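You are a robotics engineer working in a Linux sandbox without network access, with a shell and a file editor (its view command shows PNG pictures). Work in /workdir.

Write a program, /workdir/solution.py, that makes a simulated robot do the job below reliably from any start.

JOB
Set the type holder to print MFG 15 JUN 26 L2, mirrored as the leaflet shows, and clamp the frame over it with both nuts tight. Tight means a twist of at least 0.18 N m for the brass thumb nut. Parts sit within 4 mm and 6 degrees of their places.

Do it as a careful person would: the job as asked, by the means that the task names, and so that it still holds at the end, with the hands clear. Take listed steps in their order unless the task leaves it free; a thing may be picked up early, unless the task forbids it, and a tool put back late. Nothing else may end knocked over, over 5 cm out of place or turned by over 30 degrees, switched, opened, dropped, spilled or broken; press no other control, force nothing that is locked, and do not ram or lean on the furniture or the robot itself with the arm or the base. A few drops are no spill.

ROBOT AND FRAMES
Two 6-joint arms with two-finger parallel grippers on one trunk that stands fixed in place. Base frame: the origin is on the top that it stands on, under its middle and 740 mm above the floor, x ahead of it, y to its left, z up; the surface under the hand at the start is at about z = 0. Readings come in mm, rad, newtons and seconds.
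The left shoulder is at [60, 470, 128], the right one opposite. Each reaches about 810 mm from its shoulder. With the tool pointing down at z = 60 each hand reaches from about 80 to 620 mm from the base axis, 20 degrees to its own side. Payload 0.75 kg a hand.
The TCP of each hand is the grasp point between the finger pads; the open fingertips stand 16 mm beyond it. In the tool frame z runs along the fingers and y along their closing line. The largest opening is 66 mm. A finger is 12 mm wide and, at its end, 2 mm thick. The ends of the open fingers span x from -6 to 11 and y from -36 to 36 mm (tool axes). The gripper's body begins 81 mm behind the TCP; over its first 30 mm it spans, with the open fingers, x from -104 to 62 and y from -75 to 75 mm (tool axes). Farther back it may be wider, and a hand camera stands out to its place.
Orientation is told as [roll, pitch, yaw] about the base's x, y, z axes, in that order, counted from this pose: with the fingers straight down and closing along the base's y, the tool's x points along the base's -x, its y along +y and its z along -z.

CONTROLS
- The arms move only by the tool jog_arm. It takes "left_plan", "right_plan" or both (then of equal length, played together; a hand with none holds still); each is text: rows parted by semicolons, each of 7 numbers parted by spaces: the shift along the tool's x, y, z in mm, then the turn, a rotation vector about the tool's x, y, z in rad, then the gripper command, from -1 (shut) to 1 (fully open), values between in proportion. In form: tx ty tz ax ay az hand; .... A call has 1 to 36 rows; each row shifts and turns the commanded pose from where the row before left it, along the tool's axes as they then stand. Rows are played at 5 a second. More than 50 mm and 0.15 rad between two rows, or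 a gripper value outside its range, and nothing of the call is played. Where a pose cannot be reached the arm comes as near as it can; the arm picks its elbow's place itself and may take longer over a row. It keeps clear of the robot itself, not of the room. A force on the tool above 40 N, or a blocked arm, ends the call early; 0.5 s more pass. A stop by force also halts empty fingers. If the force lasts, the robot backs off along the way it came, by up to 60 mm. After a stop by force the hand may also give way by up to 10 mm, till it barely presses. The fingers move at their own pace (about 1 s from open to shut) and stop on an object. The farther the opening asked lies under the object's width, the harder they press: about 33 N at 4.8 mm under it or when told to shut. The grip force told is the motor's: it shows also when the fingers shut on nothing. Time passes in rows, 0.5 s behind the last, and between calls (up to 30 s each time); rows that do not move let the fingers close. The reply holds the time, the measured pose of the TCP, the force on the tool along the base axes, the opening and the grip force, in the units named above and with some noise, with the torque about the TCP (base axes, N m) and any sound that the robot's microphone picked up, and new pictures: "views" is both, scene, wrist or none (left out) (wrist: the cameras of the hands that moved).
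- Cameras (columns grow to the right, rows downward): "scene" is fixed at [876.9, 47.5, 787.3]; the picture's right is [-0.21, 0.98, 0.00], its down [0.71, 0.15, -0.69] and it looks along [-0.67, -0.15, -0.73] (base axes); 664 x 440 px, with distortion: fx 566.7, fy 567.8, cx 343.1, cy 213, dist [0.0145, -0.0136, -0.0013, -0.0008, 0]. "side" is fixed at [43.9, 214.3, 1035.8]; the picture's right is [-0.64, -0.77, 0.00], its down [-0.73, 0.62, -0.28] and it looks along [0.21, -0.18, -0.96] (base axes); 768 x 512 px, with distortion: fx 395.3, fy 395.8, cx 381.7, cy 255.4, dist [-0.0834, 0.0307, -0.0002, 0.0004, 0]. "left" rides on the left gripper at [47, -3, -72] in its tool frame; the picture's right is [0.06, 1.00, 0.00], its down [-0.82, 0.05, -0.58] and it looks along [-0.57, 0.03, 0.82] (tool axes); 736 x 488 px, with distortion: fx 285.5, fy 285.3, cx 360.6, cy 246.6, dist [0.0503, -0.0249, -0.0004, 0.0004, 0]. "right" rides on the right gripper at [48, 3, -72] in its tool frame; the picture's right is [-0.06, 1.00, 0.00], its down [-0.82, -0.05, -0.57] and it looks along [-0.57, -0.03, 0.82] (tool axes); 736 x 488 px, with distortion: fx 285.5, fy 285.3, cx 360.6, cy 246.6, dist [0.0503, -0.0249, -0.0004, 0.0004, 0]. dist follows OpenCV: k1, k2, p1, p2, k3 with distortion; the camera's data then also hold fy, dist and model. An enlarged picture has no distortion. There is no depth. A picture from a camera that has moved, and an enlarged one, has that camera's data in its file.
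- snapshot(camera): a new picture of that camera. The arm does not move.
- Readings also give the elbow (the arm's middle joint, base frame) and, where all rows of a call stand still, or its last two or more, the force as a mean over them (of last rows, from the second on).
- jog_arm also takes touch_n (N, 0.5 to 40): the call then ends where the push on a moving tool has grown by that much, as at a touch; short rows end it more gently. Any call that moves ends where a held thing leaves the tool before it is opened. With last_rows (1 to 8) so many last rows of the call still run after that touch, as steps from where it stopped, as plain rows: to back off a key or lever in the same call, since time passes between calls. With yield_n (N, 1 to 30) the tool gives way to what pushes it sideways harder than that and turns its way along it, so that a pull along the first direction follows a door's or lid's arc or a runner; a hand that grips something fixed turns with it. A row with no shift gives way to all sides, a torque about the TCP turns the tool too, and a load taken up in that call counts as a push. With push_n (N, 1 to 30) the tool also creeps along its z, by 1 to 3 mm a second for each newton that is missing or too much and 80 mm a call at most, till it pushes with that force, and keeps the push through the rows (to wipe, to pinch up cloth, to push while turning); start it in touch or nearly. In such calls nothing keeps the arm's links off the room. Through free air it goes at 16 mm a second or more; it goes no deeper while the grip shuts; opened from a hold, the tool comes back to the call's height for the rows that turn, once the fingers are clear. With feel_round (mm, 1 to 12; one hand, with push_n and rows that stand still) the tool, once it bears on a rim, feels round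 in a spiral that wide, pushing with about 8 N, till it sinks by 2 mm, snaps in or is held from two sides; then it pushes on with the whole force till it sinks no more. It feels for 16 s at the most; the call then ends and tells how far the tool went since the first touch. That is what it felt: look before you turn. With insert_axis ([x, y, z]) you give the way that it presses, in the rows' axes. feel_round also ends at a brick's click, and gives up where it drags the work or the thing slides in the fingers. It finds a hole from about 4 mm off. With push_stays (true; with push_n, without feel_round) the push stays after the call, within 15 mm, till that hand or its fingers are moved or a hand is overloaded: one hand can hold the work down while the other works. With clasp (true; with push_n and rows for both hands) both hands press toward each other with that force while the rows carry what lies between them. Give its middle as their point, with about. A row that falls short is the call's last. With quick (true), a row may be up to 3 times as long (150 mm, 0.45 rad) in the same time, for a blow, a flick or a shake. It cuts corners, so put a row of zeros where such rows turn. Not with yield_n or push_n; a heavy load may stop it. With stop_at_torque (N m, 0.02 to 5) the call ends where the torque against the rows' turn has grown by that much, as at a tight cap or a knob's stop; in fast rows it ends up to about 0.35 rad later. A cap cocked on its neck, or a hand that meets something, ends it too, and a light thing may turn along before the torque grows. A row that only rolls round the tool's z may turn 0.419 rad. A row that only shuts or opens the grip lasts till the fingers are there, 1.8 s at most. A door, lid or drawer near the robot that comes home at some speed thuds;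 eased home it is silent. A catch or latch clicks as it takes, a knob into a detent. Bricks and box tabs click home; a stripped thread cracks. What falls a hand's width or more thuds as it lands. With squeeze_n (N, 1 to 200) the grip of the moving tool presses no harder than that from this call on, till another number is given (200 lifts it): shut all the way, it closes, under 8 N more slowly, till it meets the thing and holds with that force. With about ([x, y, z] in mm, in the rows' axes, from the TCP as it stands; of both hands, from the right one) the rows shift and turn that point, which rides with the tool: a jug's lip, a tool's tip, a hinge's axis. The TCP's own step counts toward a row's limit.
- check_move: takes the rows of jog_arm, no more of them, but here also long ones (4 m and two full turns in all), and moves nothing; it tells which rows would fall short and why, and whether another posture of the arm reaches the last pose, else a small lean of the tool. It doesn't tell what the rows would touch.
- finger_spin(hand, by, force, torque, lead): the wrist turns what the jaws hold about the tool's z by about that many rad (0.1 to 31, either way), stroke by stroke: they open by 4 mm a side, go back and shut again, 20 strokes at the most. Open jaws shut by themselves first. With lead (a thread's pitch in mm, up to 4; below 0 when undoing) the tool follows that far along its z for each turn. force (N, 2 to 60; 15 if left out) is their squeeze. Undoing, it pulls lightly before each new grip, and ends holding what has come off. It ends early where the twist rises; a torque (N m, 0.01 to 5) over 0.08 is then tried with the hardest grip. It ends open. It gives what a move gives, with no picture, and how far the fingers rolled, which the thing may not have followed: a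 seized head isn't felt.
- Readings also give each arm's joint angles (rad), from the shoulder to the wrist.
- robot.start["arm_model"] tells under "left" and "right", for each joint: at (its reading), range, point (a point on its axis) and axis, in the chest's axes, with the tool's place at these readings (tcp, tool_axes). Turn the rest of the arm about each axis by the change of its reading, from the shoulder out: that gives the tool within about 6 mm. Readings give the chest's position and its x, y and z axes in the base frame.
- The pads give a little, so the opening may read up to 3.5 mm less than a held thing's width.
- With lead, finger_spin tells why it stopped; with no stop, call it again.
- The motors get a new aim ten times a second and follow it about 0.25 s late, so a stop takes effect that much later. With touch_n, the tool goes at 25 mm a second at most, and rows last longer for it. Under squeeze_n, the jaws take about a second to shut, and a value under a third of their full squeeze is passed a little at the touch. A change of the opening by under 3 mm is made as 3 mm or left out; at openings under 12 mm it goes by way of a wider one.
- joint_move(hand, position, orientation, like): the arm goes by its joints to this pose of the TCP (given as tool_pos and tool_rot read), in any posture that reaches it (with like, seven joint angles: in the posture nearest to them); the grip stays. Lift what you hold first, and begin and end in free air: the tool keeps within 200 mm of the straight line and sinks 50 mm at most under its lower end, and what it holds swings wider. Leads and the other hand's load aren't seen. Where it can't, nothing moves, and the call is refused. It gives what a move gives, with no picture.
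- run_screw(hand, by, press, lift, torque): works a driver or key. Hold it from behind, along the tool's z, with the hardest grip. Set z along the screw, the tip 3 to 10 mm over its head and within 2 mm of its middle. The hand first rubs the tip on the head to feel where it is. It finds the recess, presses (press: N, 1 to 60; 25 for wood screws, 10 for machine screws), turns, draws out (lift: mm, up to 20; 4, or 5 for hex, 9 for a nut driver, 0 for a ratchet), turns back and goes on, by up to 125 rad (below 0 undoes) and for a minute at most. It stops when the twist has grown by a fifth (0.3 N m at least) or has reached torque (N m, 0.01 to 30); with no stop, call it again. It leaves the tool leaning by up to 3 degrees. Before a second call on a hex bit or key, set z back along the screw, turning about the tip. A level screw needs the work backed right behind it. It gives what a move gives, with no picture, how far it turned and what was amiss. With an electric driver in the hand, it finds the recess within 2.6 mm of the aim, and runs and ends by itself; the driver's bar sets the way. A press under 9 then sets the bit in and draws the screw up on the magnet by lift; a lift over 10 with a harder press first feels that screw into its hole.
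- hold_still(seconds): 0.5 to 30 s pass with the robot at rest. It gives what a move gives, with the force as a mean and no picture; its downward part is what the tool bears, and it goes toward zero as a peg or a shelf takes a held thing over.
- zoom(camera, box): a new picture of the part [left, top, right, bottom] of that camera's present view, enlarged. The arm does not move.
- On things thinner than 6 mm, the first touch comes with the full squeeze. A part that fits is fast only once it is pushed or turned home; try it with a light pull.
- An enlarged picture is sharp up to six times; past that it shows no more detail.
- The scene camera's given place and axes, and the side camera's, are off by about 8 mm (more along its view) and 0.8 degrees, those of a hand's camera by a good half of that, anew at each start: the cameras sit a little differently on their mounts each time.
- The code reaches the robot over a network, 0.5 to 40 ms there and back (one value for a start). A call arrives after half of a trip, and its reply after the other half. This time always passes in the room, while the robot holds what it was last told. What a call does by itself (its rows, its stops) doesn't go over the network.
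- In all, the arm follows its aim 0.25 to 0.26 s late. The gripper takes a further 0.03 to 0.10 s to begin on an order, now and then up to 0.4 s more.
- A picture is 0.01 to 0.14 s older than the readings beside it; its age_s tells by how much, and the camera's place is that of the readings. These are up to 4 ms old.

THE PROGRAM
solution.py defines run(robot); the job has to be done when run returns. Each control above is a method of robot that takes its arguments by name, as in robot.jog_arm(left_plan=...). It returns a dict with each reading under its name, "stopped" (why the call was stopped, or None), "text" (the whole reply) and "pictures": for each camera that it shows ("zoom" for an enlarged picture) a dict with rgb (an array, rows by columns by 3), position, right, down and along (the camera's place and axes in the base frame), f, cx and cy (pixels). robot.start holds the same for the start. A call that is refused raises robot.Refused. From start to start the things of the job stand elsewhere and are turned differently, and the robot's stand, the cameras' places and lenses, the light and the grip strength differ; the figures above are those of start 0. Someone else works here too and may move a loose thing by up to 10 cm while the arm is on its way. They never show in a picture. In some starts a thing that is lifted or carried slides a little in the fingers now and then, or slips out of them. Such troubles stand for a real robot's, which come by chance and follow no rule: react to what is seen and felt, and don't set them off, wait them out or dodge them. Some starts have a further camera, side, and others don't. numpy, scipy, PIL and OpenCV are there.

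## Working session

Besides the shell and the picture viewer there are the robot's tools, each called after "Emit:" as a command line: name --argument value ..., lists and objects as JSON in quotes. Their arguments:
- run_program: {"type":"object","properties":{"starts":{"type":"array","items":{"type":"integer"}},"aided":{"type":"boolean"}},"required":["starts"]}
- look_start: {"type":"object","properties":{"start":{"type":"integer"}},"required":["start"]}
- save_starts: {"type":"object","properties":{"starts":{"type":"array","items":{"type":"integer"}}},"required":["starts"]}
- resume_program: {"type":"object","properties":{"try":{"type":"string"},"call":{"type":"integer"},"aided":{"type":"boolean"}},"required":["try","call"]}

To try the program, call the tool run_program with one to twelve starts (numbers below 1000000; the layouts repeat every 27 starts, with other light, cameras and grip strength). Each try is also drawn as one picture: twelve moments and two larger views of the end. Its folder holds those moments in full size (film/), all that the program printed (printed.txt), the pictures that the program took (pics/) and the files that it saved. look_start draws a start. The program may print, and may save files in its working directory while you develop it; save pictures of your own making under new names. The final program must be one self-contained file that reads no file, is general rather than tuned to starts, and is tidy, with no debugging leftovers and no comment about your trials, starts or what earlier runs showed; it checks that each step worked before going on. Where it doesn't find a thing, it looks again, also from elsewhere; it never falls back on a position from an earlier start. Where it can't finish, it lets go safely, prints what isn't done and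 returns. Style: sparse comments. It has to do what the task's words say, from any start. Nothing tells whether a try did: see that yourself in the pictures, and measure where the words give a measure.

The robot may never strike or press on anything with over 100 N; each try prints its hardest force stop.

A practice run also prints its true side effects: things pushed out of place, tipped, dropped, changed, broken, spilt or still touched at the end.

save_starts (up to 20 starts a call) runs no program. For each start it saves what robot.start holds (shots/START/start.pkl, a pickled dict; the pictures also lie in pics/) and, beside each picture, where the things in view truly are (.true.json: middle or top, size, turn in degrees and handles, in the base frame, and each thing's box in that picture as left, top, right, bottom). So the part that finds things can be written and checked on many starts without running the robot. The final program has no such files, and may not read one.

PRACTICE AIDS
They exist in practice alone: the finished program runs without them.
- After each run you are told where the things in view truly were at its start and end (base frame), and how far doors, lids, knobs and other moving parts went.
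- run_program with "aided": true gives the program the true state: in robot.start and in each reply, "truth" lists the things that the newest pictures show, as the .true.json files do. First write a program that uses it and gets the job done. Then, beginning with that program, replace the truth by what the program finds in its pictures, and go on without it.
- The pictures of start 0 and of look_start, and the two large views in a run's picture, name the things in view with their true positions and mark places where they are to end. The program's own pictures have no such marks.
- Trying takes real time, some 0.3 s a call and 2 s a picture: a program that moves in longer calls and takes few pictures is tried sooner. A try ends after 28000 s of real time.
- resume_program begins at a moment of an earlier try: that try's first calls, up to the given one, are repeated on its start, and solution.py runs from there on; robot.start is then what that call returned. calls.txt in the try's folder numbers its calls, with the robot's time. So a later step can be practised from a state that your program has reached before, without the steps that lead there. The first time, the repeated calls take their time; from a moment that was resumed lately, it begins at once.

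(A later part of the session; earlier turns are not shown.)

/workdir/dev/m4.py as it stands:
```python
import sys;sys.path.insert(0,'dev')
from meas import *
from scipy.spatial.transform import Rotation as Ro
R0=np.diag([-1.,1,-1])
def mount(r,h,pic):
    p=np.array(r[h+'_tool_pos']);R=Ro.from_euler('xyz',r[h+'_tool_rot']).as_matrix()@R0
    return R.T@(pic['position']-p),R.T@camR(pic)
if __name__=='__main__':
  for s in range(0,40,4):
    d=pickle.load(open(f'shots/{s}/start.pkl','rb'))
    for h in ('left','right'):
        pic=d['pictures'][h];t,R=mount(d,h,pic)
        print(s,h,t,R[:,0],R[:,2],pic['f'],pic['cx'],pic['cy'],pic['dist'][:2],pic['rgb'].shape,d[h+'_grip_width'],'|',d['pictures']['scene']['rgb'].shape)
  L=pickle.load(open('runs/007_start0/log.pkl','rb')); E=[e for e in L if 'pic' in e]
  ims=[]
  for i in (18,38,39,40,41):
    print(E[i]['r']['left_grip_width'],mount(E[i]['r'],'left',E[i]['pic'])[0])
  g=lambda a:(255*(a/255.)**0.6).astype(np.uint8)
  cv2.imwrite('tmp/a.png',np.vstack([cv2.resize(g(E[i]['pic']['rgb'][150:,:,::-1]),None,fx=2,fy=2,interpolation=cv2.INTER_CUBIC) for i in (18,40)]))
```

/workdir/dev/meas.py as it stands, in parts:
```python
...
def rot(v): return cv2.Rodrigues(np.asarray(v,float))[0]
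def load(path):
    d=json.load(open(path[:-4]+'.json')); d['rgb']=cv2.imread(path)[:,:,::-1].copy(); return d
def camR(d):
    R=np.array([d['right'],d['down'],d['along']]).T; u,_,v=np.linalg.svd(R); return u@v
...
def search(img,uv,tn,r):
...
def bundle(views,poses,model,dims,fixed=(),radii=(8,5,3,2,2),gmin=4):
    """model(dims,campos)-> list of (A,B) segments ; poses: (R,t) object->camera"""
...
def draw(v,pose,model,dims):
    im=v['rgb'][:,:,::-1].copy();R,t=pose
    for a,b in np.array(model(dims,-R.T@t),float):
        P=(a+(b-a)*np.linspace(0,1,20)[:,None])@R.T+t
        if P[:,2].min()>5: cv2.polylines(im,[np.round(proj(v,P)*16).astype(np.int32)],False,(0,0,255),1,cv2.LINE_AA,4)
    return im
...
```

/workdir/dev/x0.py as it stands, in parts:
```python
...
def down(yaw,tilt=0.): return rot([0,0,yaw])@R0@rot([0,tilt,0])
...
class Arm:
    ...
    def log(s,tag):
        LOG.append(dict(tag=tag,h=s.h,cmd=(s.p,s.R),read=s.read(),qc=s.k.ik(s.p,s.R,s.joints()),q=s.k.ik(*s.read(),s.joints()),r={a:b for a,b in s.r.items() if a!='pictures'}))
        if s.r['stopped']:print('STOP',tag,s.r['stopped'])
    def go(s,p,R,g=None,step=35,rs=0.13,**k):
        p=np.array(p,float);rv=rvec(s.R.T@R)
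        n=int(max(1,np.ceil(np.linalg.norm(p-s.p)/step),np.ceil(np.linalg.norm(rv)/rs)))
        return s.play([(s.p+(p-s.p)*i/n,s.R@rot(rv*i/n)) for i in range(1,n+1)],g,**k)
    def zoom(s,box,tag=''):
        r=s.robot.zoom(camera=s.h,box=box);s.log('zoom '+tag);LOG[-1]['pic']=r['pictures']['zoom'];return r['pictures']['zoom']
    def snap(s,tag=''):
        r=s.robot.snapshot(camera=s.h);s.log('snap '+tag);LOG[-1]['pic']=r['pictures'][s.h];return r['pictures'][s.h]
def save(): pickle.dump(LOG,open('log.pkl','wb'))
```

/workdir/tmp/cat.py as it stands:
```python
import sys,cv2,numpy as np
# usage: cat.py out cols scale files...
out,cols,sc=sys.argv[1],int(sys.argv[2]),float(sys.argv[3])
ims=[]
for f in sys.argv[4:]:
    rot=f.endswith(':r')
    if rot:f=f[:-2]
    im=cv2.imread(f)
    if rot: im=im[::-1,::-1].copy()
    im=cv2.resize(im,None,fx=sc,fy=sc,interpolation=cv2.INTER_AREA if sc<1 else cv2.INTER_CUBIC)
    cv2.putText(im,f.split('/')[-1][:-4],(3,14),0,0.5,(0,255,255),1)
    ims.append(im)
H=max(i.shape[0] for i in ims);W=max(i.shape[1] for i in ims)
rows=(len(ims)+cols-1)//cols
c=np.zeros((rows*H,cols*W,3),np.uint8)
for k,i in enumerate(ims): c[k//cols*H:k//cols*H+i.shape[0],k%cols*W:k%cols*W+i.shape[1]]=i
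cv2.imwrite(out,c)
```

```bash
cd /workdir; cat dev/x0.py > solution.py; cat >> solution.py <<'E'
def proj(d,P):
    c=np.array([d['right'],d['down'],d['along']])@(np.array(P)-d['position']);return np.array([d['f']*c[0]/c[2]+d['cx'],d['f']*c[1]/c[2]+d['cy']])
def box(c,w):
    h=w*488/736;l=np.clip(c[0]-w/2,0,736-w);t=np.clip(c[1]-h/2,0,488-h);return [int(l),int(t),int(l+w),int(t+h)]
def run(robot):
    L,Rr=Arm(robot,'left'),Arm(robot,'right')
    T=robot.start['truth']
    Rr.go([250,-300,260],down(0.0));Rr.snap('surv')
    Rr.go([220,-200,150],down(0.5))
    for g in (1,0.2,-0.45): Rr.go(Rr.p,Rr.R,g);Rr.go(Rr.p,Rr.R);Rr.snap('fing')
    Rr.go([290,-60,130],down(np.pi/2),1)
    for y in (0.4,1.0,1.57,2.1,2.7):
        Rr.go([290,-60,130],down(y));Rr.snap('roll')
    Rr.go([260,-358,100],down(0.6));p=Rr.snap('nut');Rr.zoom(box(proj(p,[260,-358,11]),200),'nut')
    Rr.go([260,-358,45],down(0.6),0.3);p=Rr.snap('nut');Rr.zoom(box(proj(p,[260,-358,11]),260),'nut')
    Rr.go([365,-340,110],down(1.38),1);Rr.snap('frame')
    Rr.go([365,-340,55],down(1.38),0.7);Rr.snap('frame')
    Rr.go([280,-400,260],down(0.4))
    L.go([290,0,200],down(-1.57))
    for y in (-0.4,-1.0,-1.57,-2.1,-2.7):
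        L.go([290,0,130],down(y));L.snap('roll')
    L.go([200,200,230],down(0));L.snap('surv')
    L.go([300,400,150],down(-0.5))
    for g in (1,0.2,-0.45): L.go(L.p,L.R,g);L.go(L.p,L.R);L.snap('fing')
    L.go(L.p,L.R,0.2)
    sorts=[(t['name'],t['centre']) for t in T if t['name'].endswith('type')]+[('figure seven type',[126,220,19])]
    for n,c in sorts:
        R=down(np.radians(-81));c=np.array([c[0],c[1],34.])
        L.go(c+[0,0,50]-25*R[:,0],R);p=L.snap('sort '+n);L.zoom(box(proj(p,c),200),'sort '+n)
    for n,c in sorts[:3]:
        R=down(np.radians(-81),-0.25);c=np.array([c[0],c[1],34.])
        L.go(c+[8,0,35],R);p=L.snap('near '+n);L.zoom(box(proj(p,c-[0,0,15]),260),'near '+n)
    save()
E
```

```text
(no output)
```

Emit:
run_program --starts '[0]' --aided true

```text
start 0: the program ran to its end; ended at 76 s after 103 calls; force stops 0; side effects: none; picture: runs/008_start0/film.png
truly, at the start (base frame, mm): mfg type middle [237.0, 238.0, 19.0], turned -81.0 degrees; figure one type middle [135.0, 163.0, 19.0], turned -81.0 degrees; figure five type middle [200.0, 114.0, 19.0], turned -81.0 degrees; june type middle [173.0, 286.0, 19.0], turned -81.0 degrees; figure two type middle [117.0, 278.0, 19.0], turned -81.0 degrees; figure six type middle [255.0, 123.0, 19.0], turned -81.0 degrees; letter l type middle [182.0, 229.0, 19.0], turned -81.0 degrees; figure two type middle [246.0, 180.0, 19.0], turned -81.0 degrees; clamp frame middle [365.0, -340.0, 17.0], turned -101.0 degrees; brass thumb nut middle [166.0, -306.0, 6.0], turned 48.0 degrees; brass thumb nut middle [260.0, -358.0, 6.0], turned 91.0 degrees; leaflet middle [524.0, 52.0, 133.0], turned -105.0 degrees; july type middle [191.0, 172.0, 19.0], turned -81.0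 degrees; type case middle [186.0, 200.0, 6.0], turned -81.0 degrees; exp type middle [144.0, 106.0, 19.0], turned -81.0 degrees; figure three type middle [228.0, 295.0, 19.0], turned -81.0 degrees
truly, at the end (base frame, mm): mfg type middle [237.0, 238.0, 19.0], turned -81.0 degrees; figure one type middle [135.0, 163.0, 19.0], turned -81.0 degrees; figure five type middle [200.0, 114.0, 19.0], turned -81.0 degrees; june type middle [173.0, 286.0, 19.0], turned -81.0 degrees; figure two type middle [117.0, 278.0, 19.0], turned -81.0 degrees; figure six type middle [255.0, 123.0, 19.0], turned -81.0 degrees; letter l type middle [182.0, 229.0, 19.0], turned -81.0 degrees; figure two type middle [246.0, 180.0, 19.0], turned -81.0 degrees; clamp frame middle [365.0, -340.0, 17.0], turned -101.0 degrees; brass thumb nut middle [166.0, -306.0, 6.0], turned 48.0 degrees; brass thumb nut middle [251.0, -417.0, 6.0], turned 82.0 degrees; exp type middle [144.0, 106.0, 19.0], turned -81.0 degrees; july type middle [191.0, 172.0, 19.0], turned -81.0 degrees; type case middle [186.0, 200.0, 6.0], turned -81.0 degrees; figure seven type middle [126.0, 220.0, 19.0], turned -81.0 degrees; figure three type middle [228.0, 295.0, 19.0], turned -81.0 degrees
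```

```bash
cd /workdir; cat runs/008_start0/printed.txt; python3 - <<'E'
import pickle,numpy as np,cv2
L=pickle.load(open('runs/008_start0/log.pkl','rb'))
E=[e for e in L if 'pic' in e]
for i,e in enumerate(E): cv2.imwrite('tmp/p%02d.png'%i,e['pic']['rgb'][:,:,::-1])
print([(i,e['tag'][:18]) for i,e in enumerate(E)])
print([ (e['tag'],e['r']['text'].count('short')) for e in L if 'short' in e['r']['text']])
E
python3 tmp/cat.py tmp/a.png 3 0.8 tmp/p{00,02,09,10,11,13,14,20,24,25,48,49,50,51,53}.png
```

```text
[(0, 'snap surv'), (1, 'snap fing'), (2, 'snap fing'), (3, 'snap fing'), (4, 'snap roll'), (5, 'snap roll'), (6, 'snap roll'), (7, 'snap roll'), (8, 'snap roll'), (9, 'snap nut'), (10, 'zoom nut'), (11, 'snap nut'), (12, 'zoom nut'), (13, 'snap frame'), (14, 'snap frame'), (15, 'snap roll'), (16, 'snap roll'), (17, 'snap roll'), (18, 'snap roll'), (19, 'snap roll'), (20, 'snap surv'), (21, 'snap fing'), (22, 'snap fing'), (23, 'snap fing'), (24, 'snap sort mfg type'), (25, 'zoom sort mfg type'), (26, 'snap sort figure o'), (27, 'zoom sort figure o'), (28, 'snap sort figure f'), (29, 'zoom sort figure f'), (30, 'snap sort june typ'), (31, 'zoom sort june typ'), (32, 'snap sort figure t'), (33, 'zoom sort figure t'), (34, 'snap sort figure s'), (35, 'zoom sort figure s'), (36, 'snap sort letter l'), (37, 'zoom sort letter l'), (38, 'snap sort figure t'), (39, 'zoom sort figure t'), (40, 'snap sort july typ'), (41, 'zoom sort july typ'), (42, 'snap sort exp type'), (43, 'zoom sort exp type'), (44, 'snap sort figure t'), (45, 'zoom sort figure t'), (46, 'snap sort figure s'), (47, 'zoom sort figure s'), (48, 'snap near mfg type'), (49, 'zoom near mfg type'), (50, 'snap near figure o'), (51, 'zoom near figure o'), (52, 'snap near figure f'), (53, 'zoom near figure f')]
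[]
```

View /workdir/tmp/a.png

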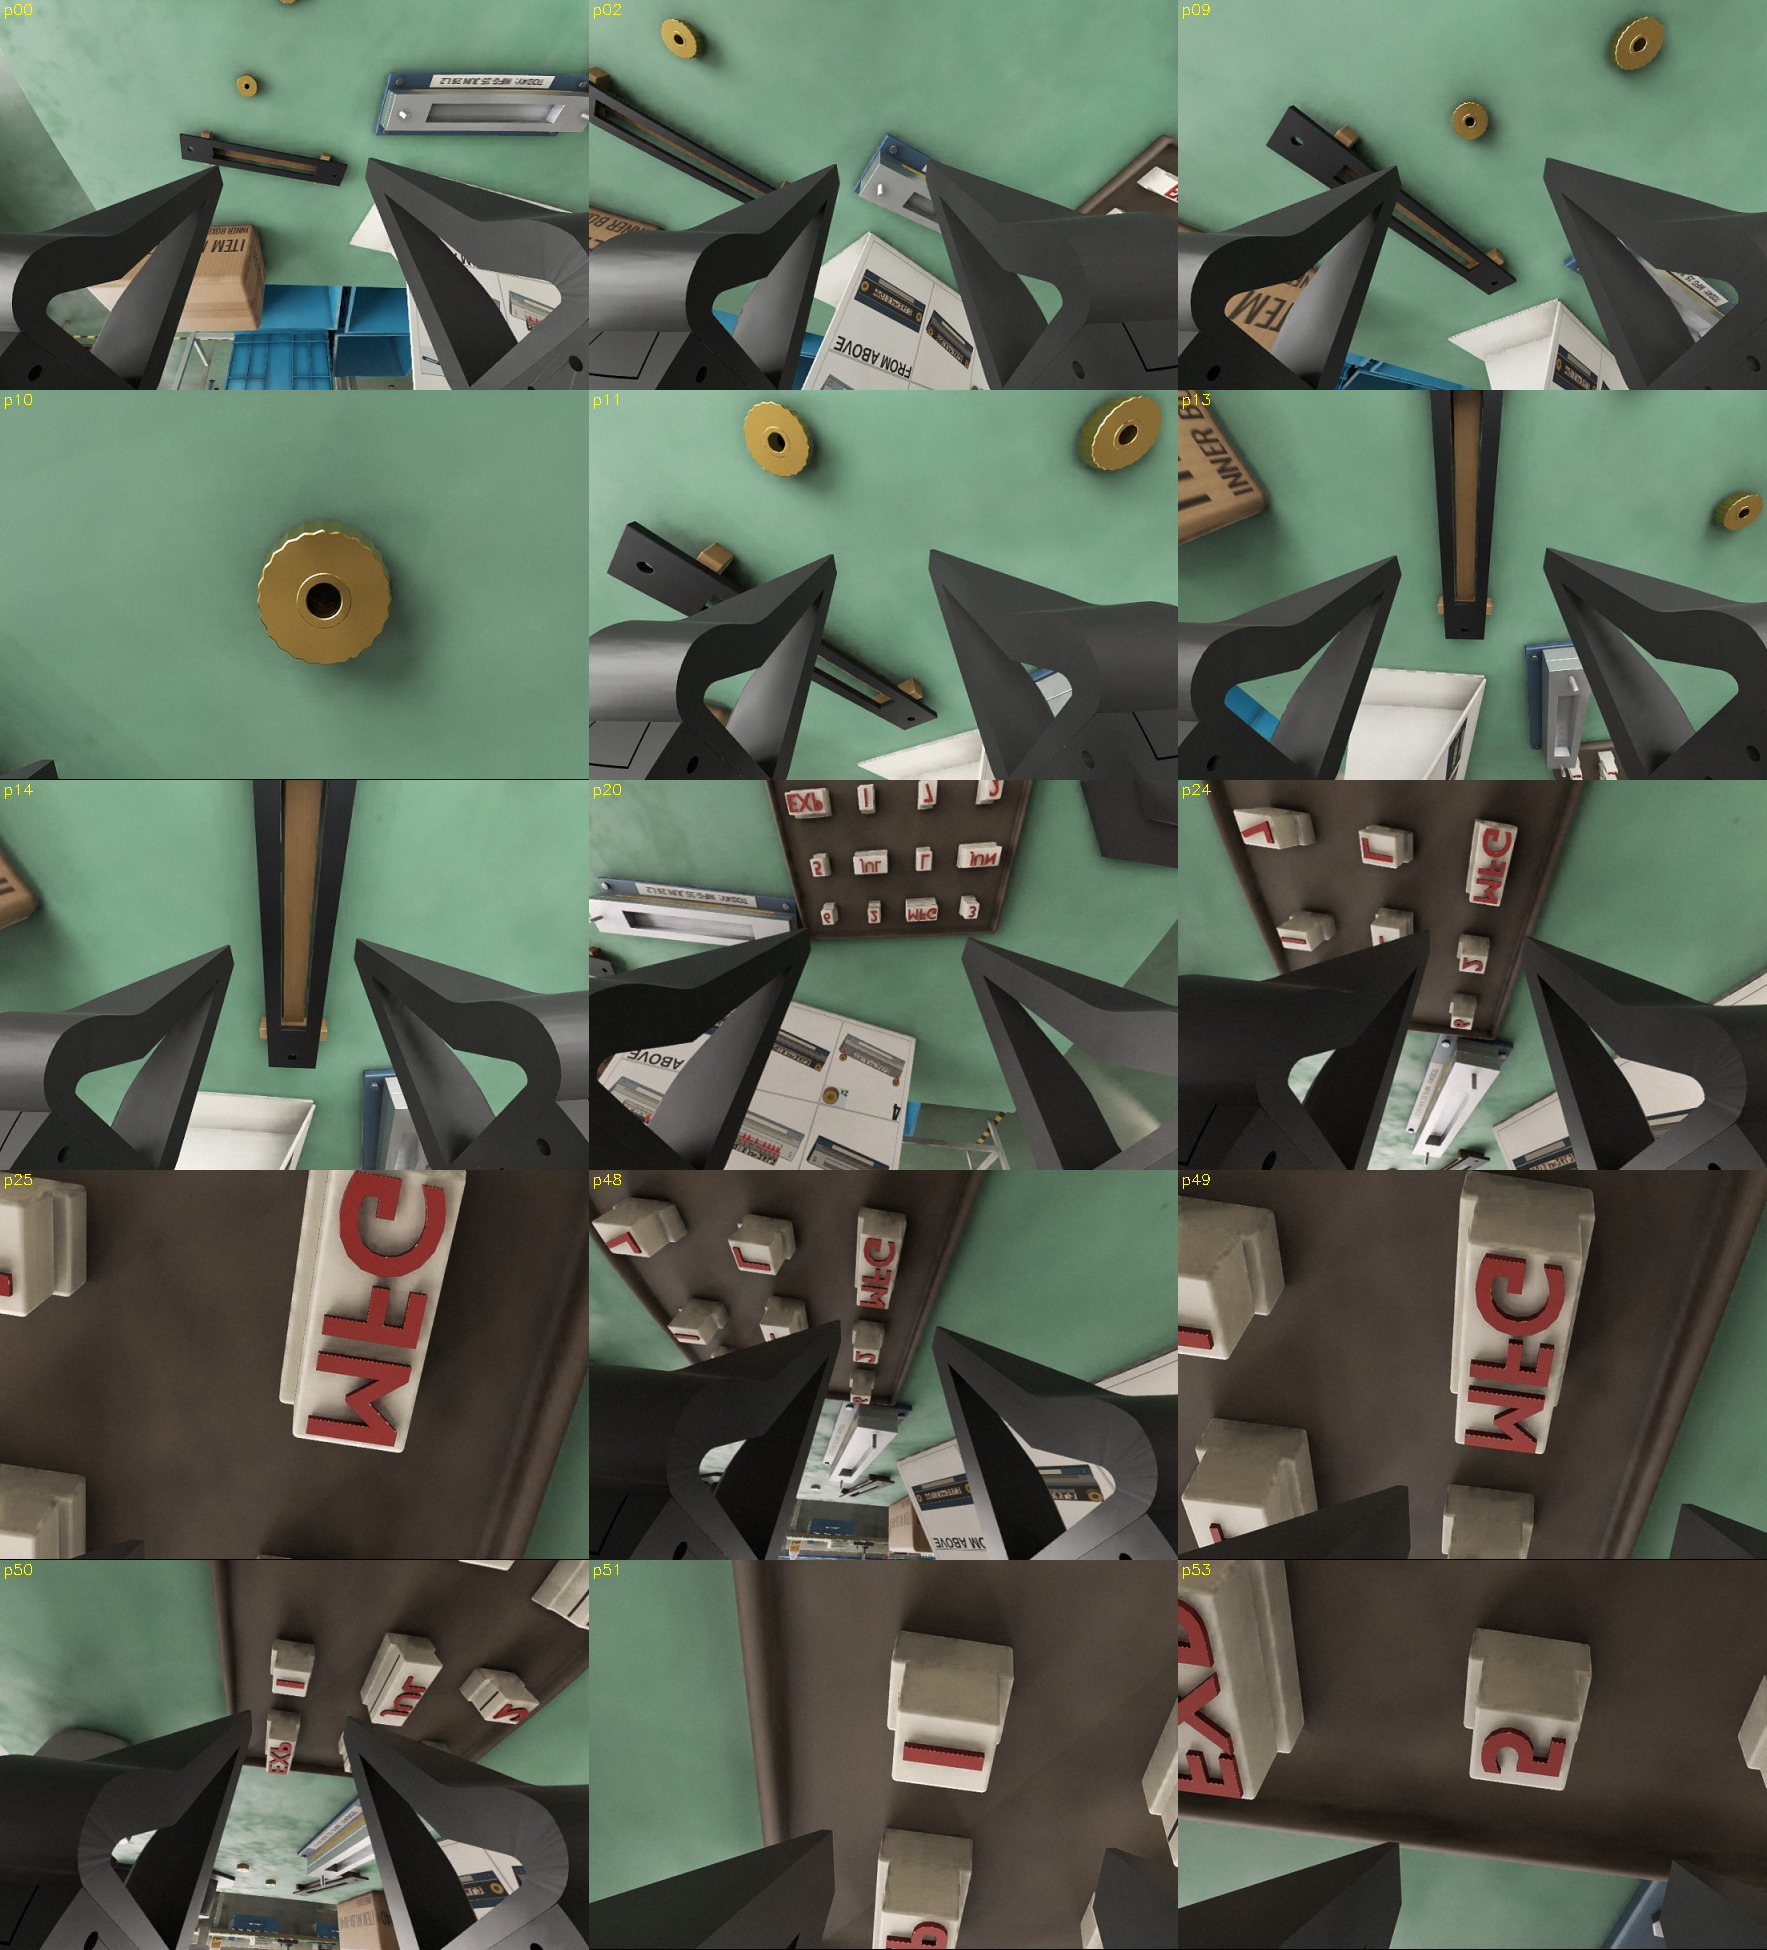

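```bash
cd /workdir; cat > dev/m6.py <<'E'
import sys,io,contextlib;sys.path.insert(0,'dev')
from meas import *
from m4 import mount
with contextlib.redirect_stdout(io.StringIO()): import m2
m2.STAGE=0
hd=dict(A=126,B=22,a=79.35,b=11.44,h=27.9,H=36,l=75.0,v0=-38,v1=-24,A2=126,B2=40,dp=12,su=112,sr=2.9,sh=14)
L=pickle.load(open('runs/008_start0/log.pkl','rb')); E=[e for e in L if 'pic' in e]
AX={}
for h,idx,D in (('right',range(4,9),[-0.8,2.3,-3.5]),('left',range(15,20),[2.1,1.3,-3.1])):
    Ps=[];Rr=[]
    for i in idx:
        e=E[i];v=dict(e['pic']);v['mask']=cv2.erode((cv2.blur(v['rgb'],(5,5)).max(2)>75).astype(np.uint8),np.ones((9,9)))>0
        C=camR(v);Dm=rot(np.radians(D));p=e['read'][0]
        Rh=Dm@rot([0,0,-np.pi/2]);th=p+Dm@(np.array([292,-46,33])-p)
        with contextlib.redirect_stdout(io.StringIO()) as f: _,ps=bundle([v],[(C.T@Rh,C.T@(th-v['position']))],m2.model,hd,fixed=list(hd),radii=(14,10,8,5,3,2))
        Ps.append(ps[0]);print(h,i,f.getvalue()[:9],e['read'][0],np.degrees(cv2.Rodrigues(C@ps[0][0]@rot([0,0,np.pi/2]))[0].ravel()))
        Rr.append(e['read'])
    t0,M=mount(e['r'],h,e['pic'])
    # tcp in camera frame x: R^T(x-t) - Rz*read = const
    A=[];b=[]
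    for (R,t),(p,Q) in zip(Ps,Rr):
        A.append(np.c_[R.T@M.T[:,:2],-np.eye(3)]);b.append(R.T@t+rot([0,0,np.pi/2])@p+R.T@M.T[:,2]*t0[2])
    x,*_=np.linalg.lstsq(np.vstack(A),np.concatenate(b),rcond=None);print('cam in tool',-x[:2],'given',t0,'res',np.vstack(A)@x-np.concatenate(b))
    ax=cv2.Rodrigues(Ps[0][0]@Ps[-1][0].T)[0].ravel();print('axis in tool',M@ax/np.linalg.norm(ax))
    AX[h]=(np.r_[-x[:2],t0[2]],M)
def fmodel(d,c):
    g=type('g',(),d);S=[];w=CUR[tuple(np.round(c,0))] if 0 else None
    return S
# fingers: joint fit of both cameras
views=[];W=[];H=[]
for h,idx in (('right',(1,2,3,11,14)),('left',(21,22,23))):
    for i in idx: views.append(E[i]['pic']);W.append(E[i]['r'][h+'_grip_width']);H.append(h)
print(W)
names=['xa','xb','yo','th','sb','ox','oy']
def segs(x,w):
    xa,xb,yo,th,sb,ox,oy=x;S=[]
    for s in (-1,1):
        y=w/2+yo
        S+=[((xa,s*y,16),(xb,s*y,16)),((xb,s*y,16),(xb+sb*45,s*y,-29)),((xa,s*(y+th),16),(xa+ox*25,s*(y+th+oy*25),-9))]
    return np.array(S,float)
x=np.array([6,-6,0,1.5,0,0.4,0.4]);mo={h:np.zeros(6) for h in AX}
def pose(h,m): t,M=AX[h];M=M@rot(m[3:]/100);return M.T,-M.T@(t+m[:3])
for r in (14,10,6,4,3,2,2):
    obs=[]
    for v,w,h in zip(views,W,H):
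        im=cv2.GaussianBlur(v['rgb'].astype(np.float32),(0,0),0.7);R,t=pose(h,mo[h]);S=segs(x,w)
        I=np.repeat(np.arange(6),[6,20,20]*2);T=np.concatenate([np.linspace(.1,.9,n) for n in [6,20,20]*2])[:,None]
        P=S[I,0]*(1-T)+S[I,1]*T;uv=proj(v,P@R.T+t);tn=proj(v,(P+1e-3*(S[I,1]-S[I,0]))@R.T+t)-uv;tn/=np.linalg.norm(tn,axis=1)[:,None]
        q,n,g=search(im,uv,tn,r);ok=g>6;obs.append((I[ok],T[ok],q[ok],n[ok]))
    def res(y):
        out=[]
        for v,w,h,(I,T,q,n) in zip(views,W,H,obs):
            R,t=pose(h,y[7:13] if h=='left' else y[13:]);S=segs(y[:7],w);out.append(((proj(v,(S[I,0]*(1-T)+S[I,1]*T)@R.T+t)-q)*n).sum(1))
        return np.concatenate(out+[y[7:]*np.array([2,1,0.01,2,2,2]*2)])
    s=least_squares(res,np.r_[x,mo['left'],mo['right']],loss='cauchy',f_scale=max(.3,r/5));x=s.x[:7];mo={'left':s.x[7:13],'right':s.x[13:]}
print(dict(zip(names,np.round(x,3))),mo,np.median(abs(s.fun)))
D=[draw(v,pose(h,mo[h]),lambda d,c:segs(x,w),None)[140:400,140:600] for v,w,h in zip(views,W,H)]
cv2.imwrite('tmp/a.png',np.vstack([np.hstack(D[:3]),np.hstack(D[5:8])]))
E
python3 dev/m6.py
```

```text
right 4 med 0.078 [290.7 -61.1 131.9] [ 1.16  1.84 -4.23]
right 5 med 0.076 [291.2 -59.8 131.8] [ 1.14  1.94 -4.11]
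right 6 med 0.512 [290.7 -60.2 131.6] [-7.22  4.12 -1.96]
right 7 med 0.318 [291.3 -60.4 131.6] [-20.45  -2.82   4.02]
right 8 med 0.127 [291.  -59.6 131.3] [-2.    1.19 -3.39]
cam in tool [50.02 13.64] given [ 48.04   2.73 -71.82] res [  2.53  -2.04  18.31  -1.06   4.98  18.03 -17.34   1.75 -17.18  19.53   3.08 -20.1   -3.66  -7.77   0.93]
axis in tool [-0.   -0.03 -1.  ]
left 15 med 0.073 [292.5  -0.9 124.6] [ 2.33 -0.88 -2.89]
left 16 med 0.102 [291.9  -0.1 122.2] [ 2.25 -1.08 -3.02]
left 17 med 0.135 [291.7   0.1 122.3] [ 1.97 -0.96 -3.12]
left 18 med 0.097 [291.6  -0.3 121.3] [ 1.9  -1.47 -3.08]
left 19 med 0.124 [291.4   0.3 122. ] [ 2.41 23.95 -2.62]
cam in tool [33.57 -3.1 ] given [ 46.66  -3.42 -71.92] res [  8.46  -3.41   0.58   0.5   -0.07   0.08  -3.86   6.23  -0.03  -4.5   14.86  -0.32  -0.6  -17.6   -0.31]
axis in tool [-0.23 -0.01  0.97]
[66.0, 40.0, 18.0, 42.8, 55.8, 66.0, 40.0, 18.0]
{'xa': np.float64(22.726), 'xb': np.float64(6.71), 'yo': np.float64(-1.477), 'th': np.float64(25.653), 'sb': np.float64(0.103), 'ox': np.float64(0.364), 'oy': np.float64(-0.554)} {'left': array([14.85, -1.34,  9.89, -0.  , -0.96, -7.  ]), 'right': array([ -0.  ,  -0.99, -15.34,  24.06,  -0.18,   2.61])} 0.3254834449618987
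```

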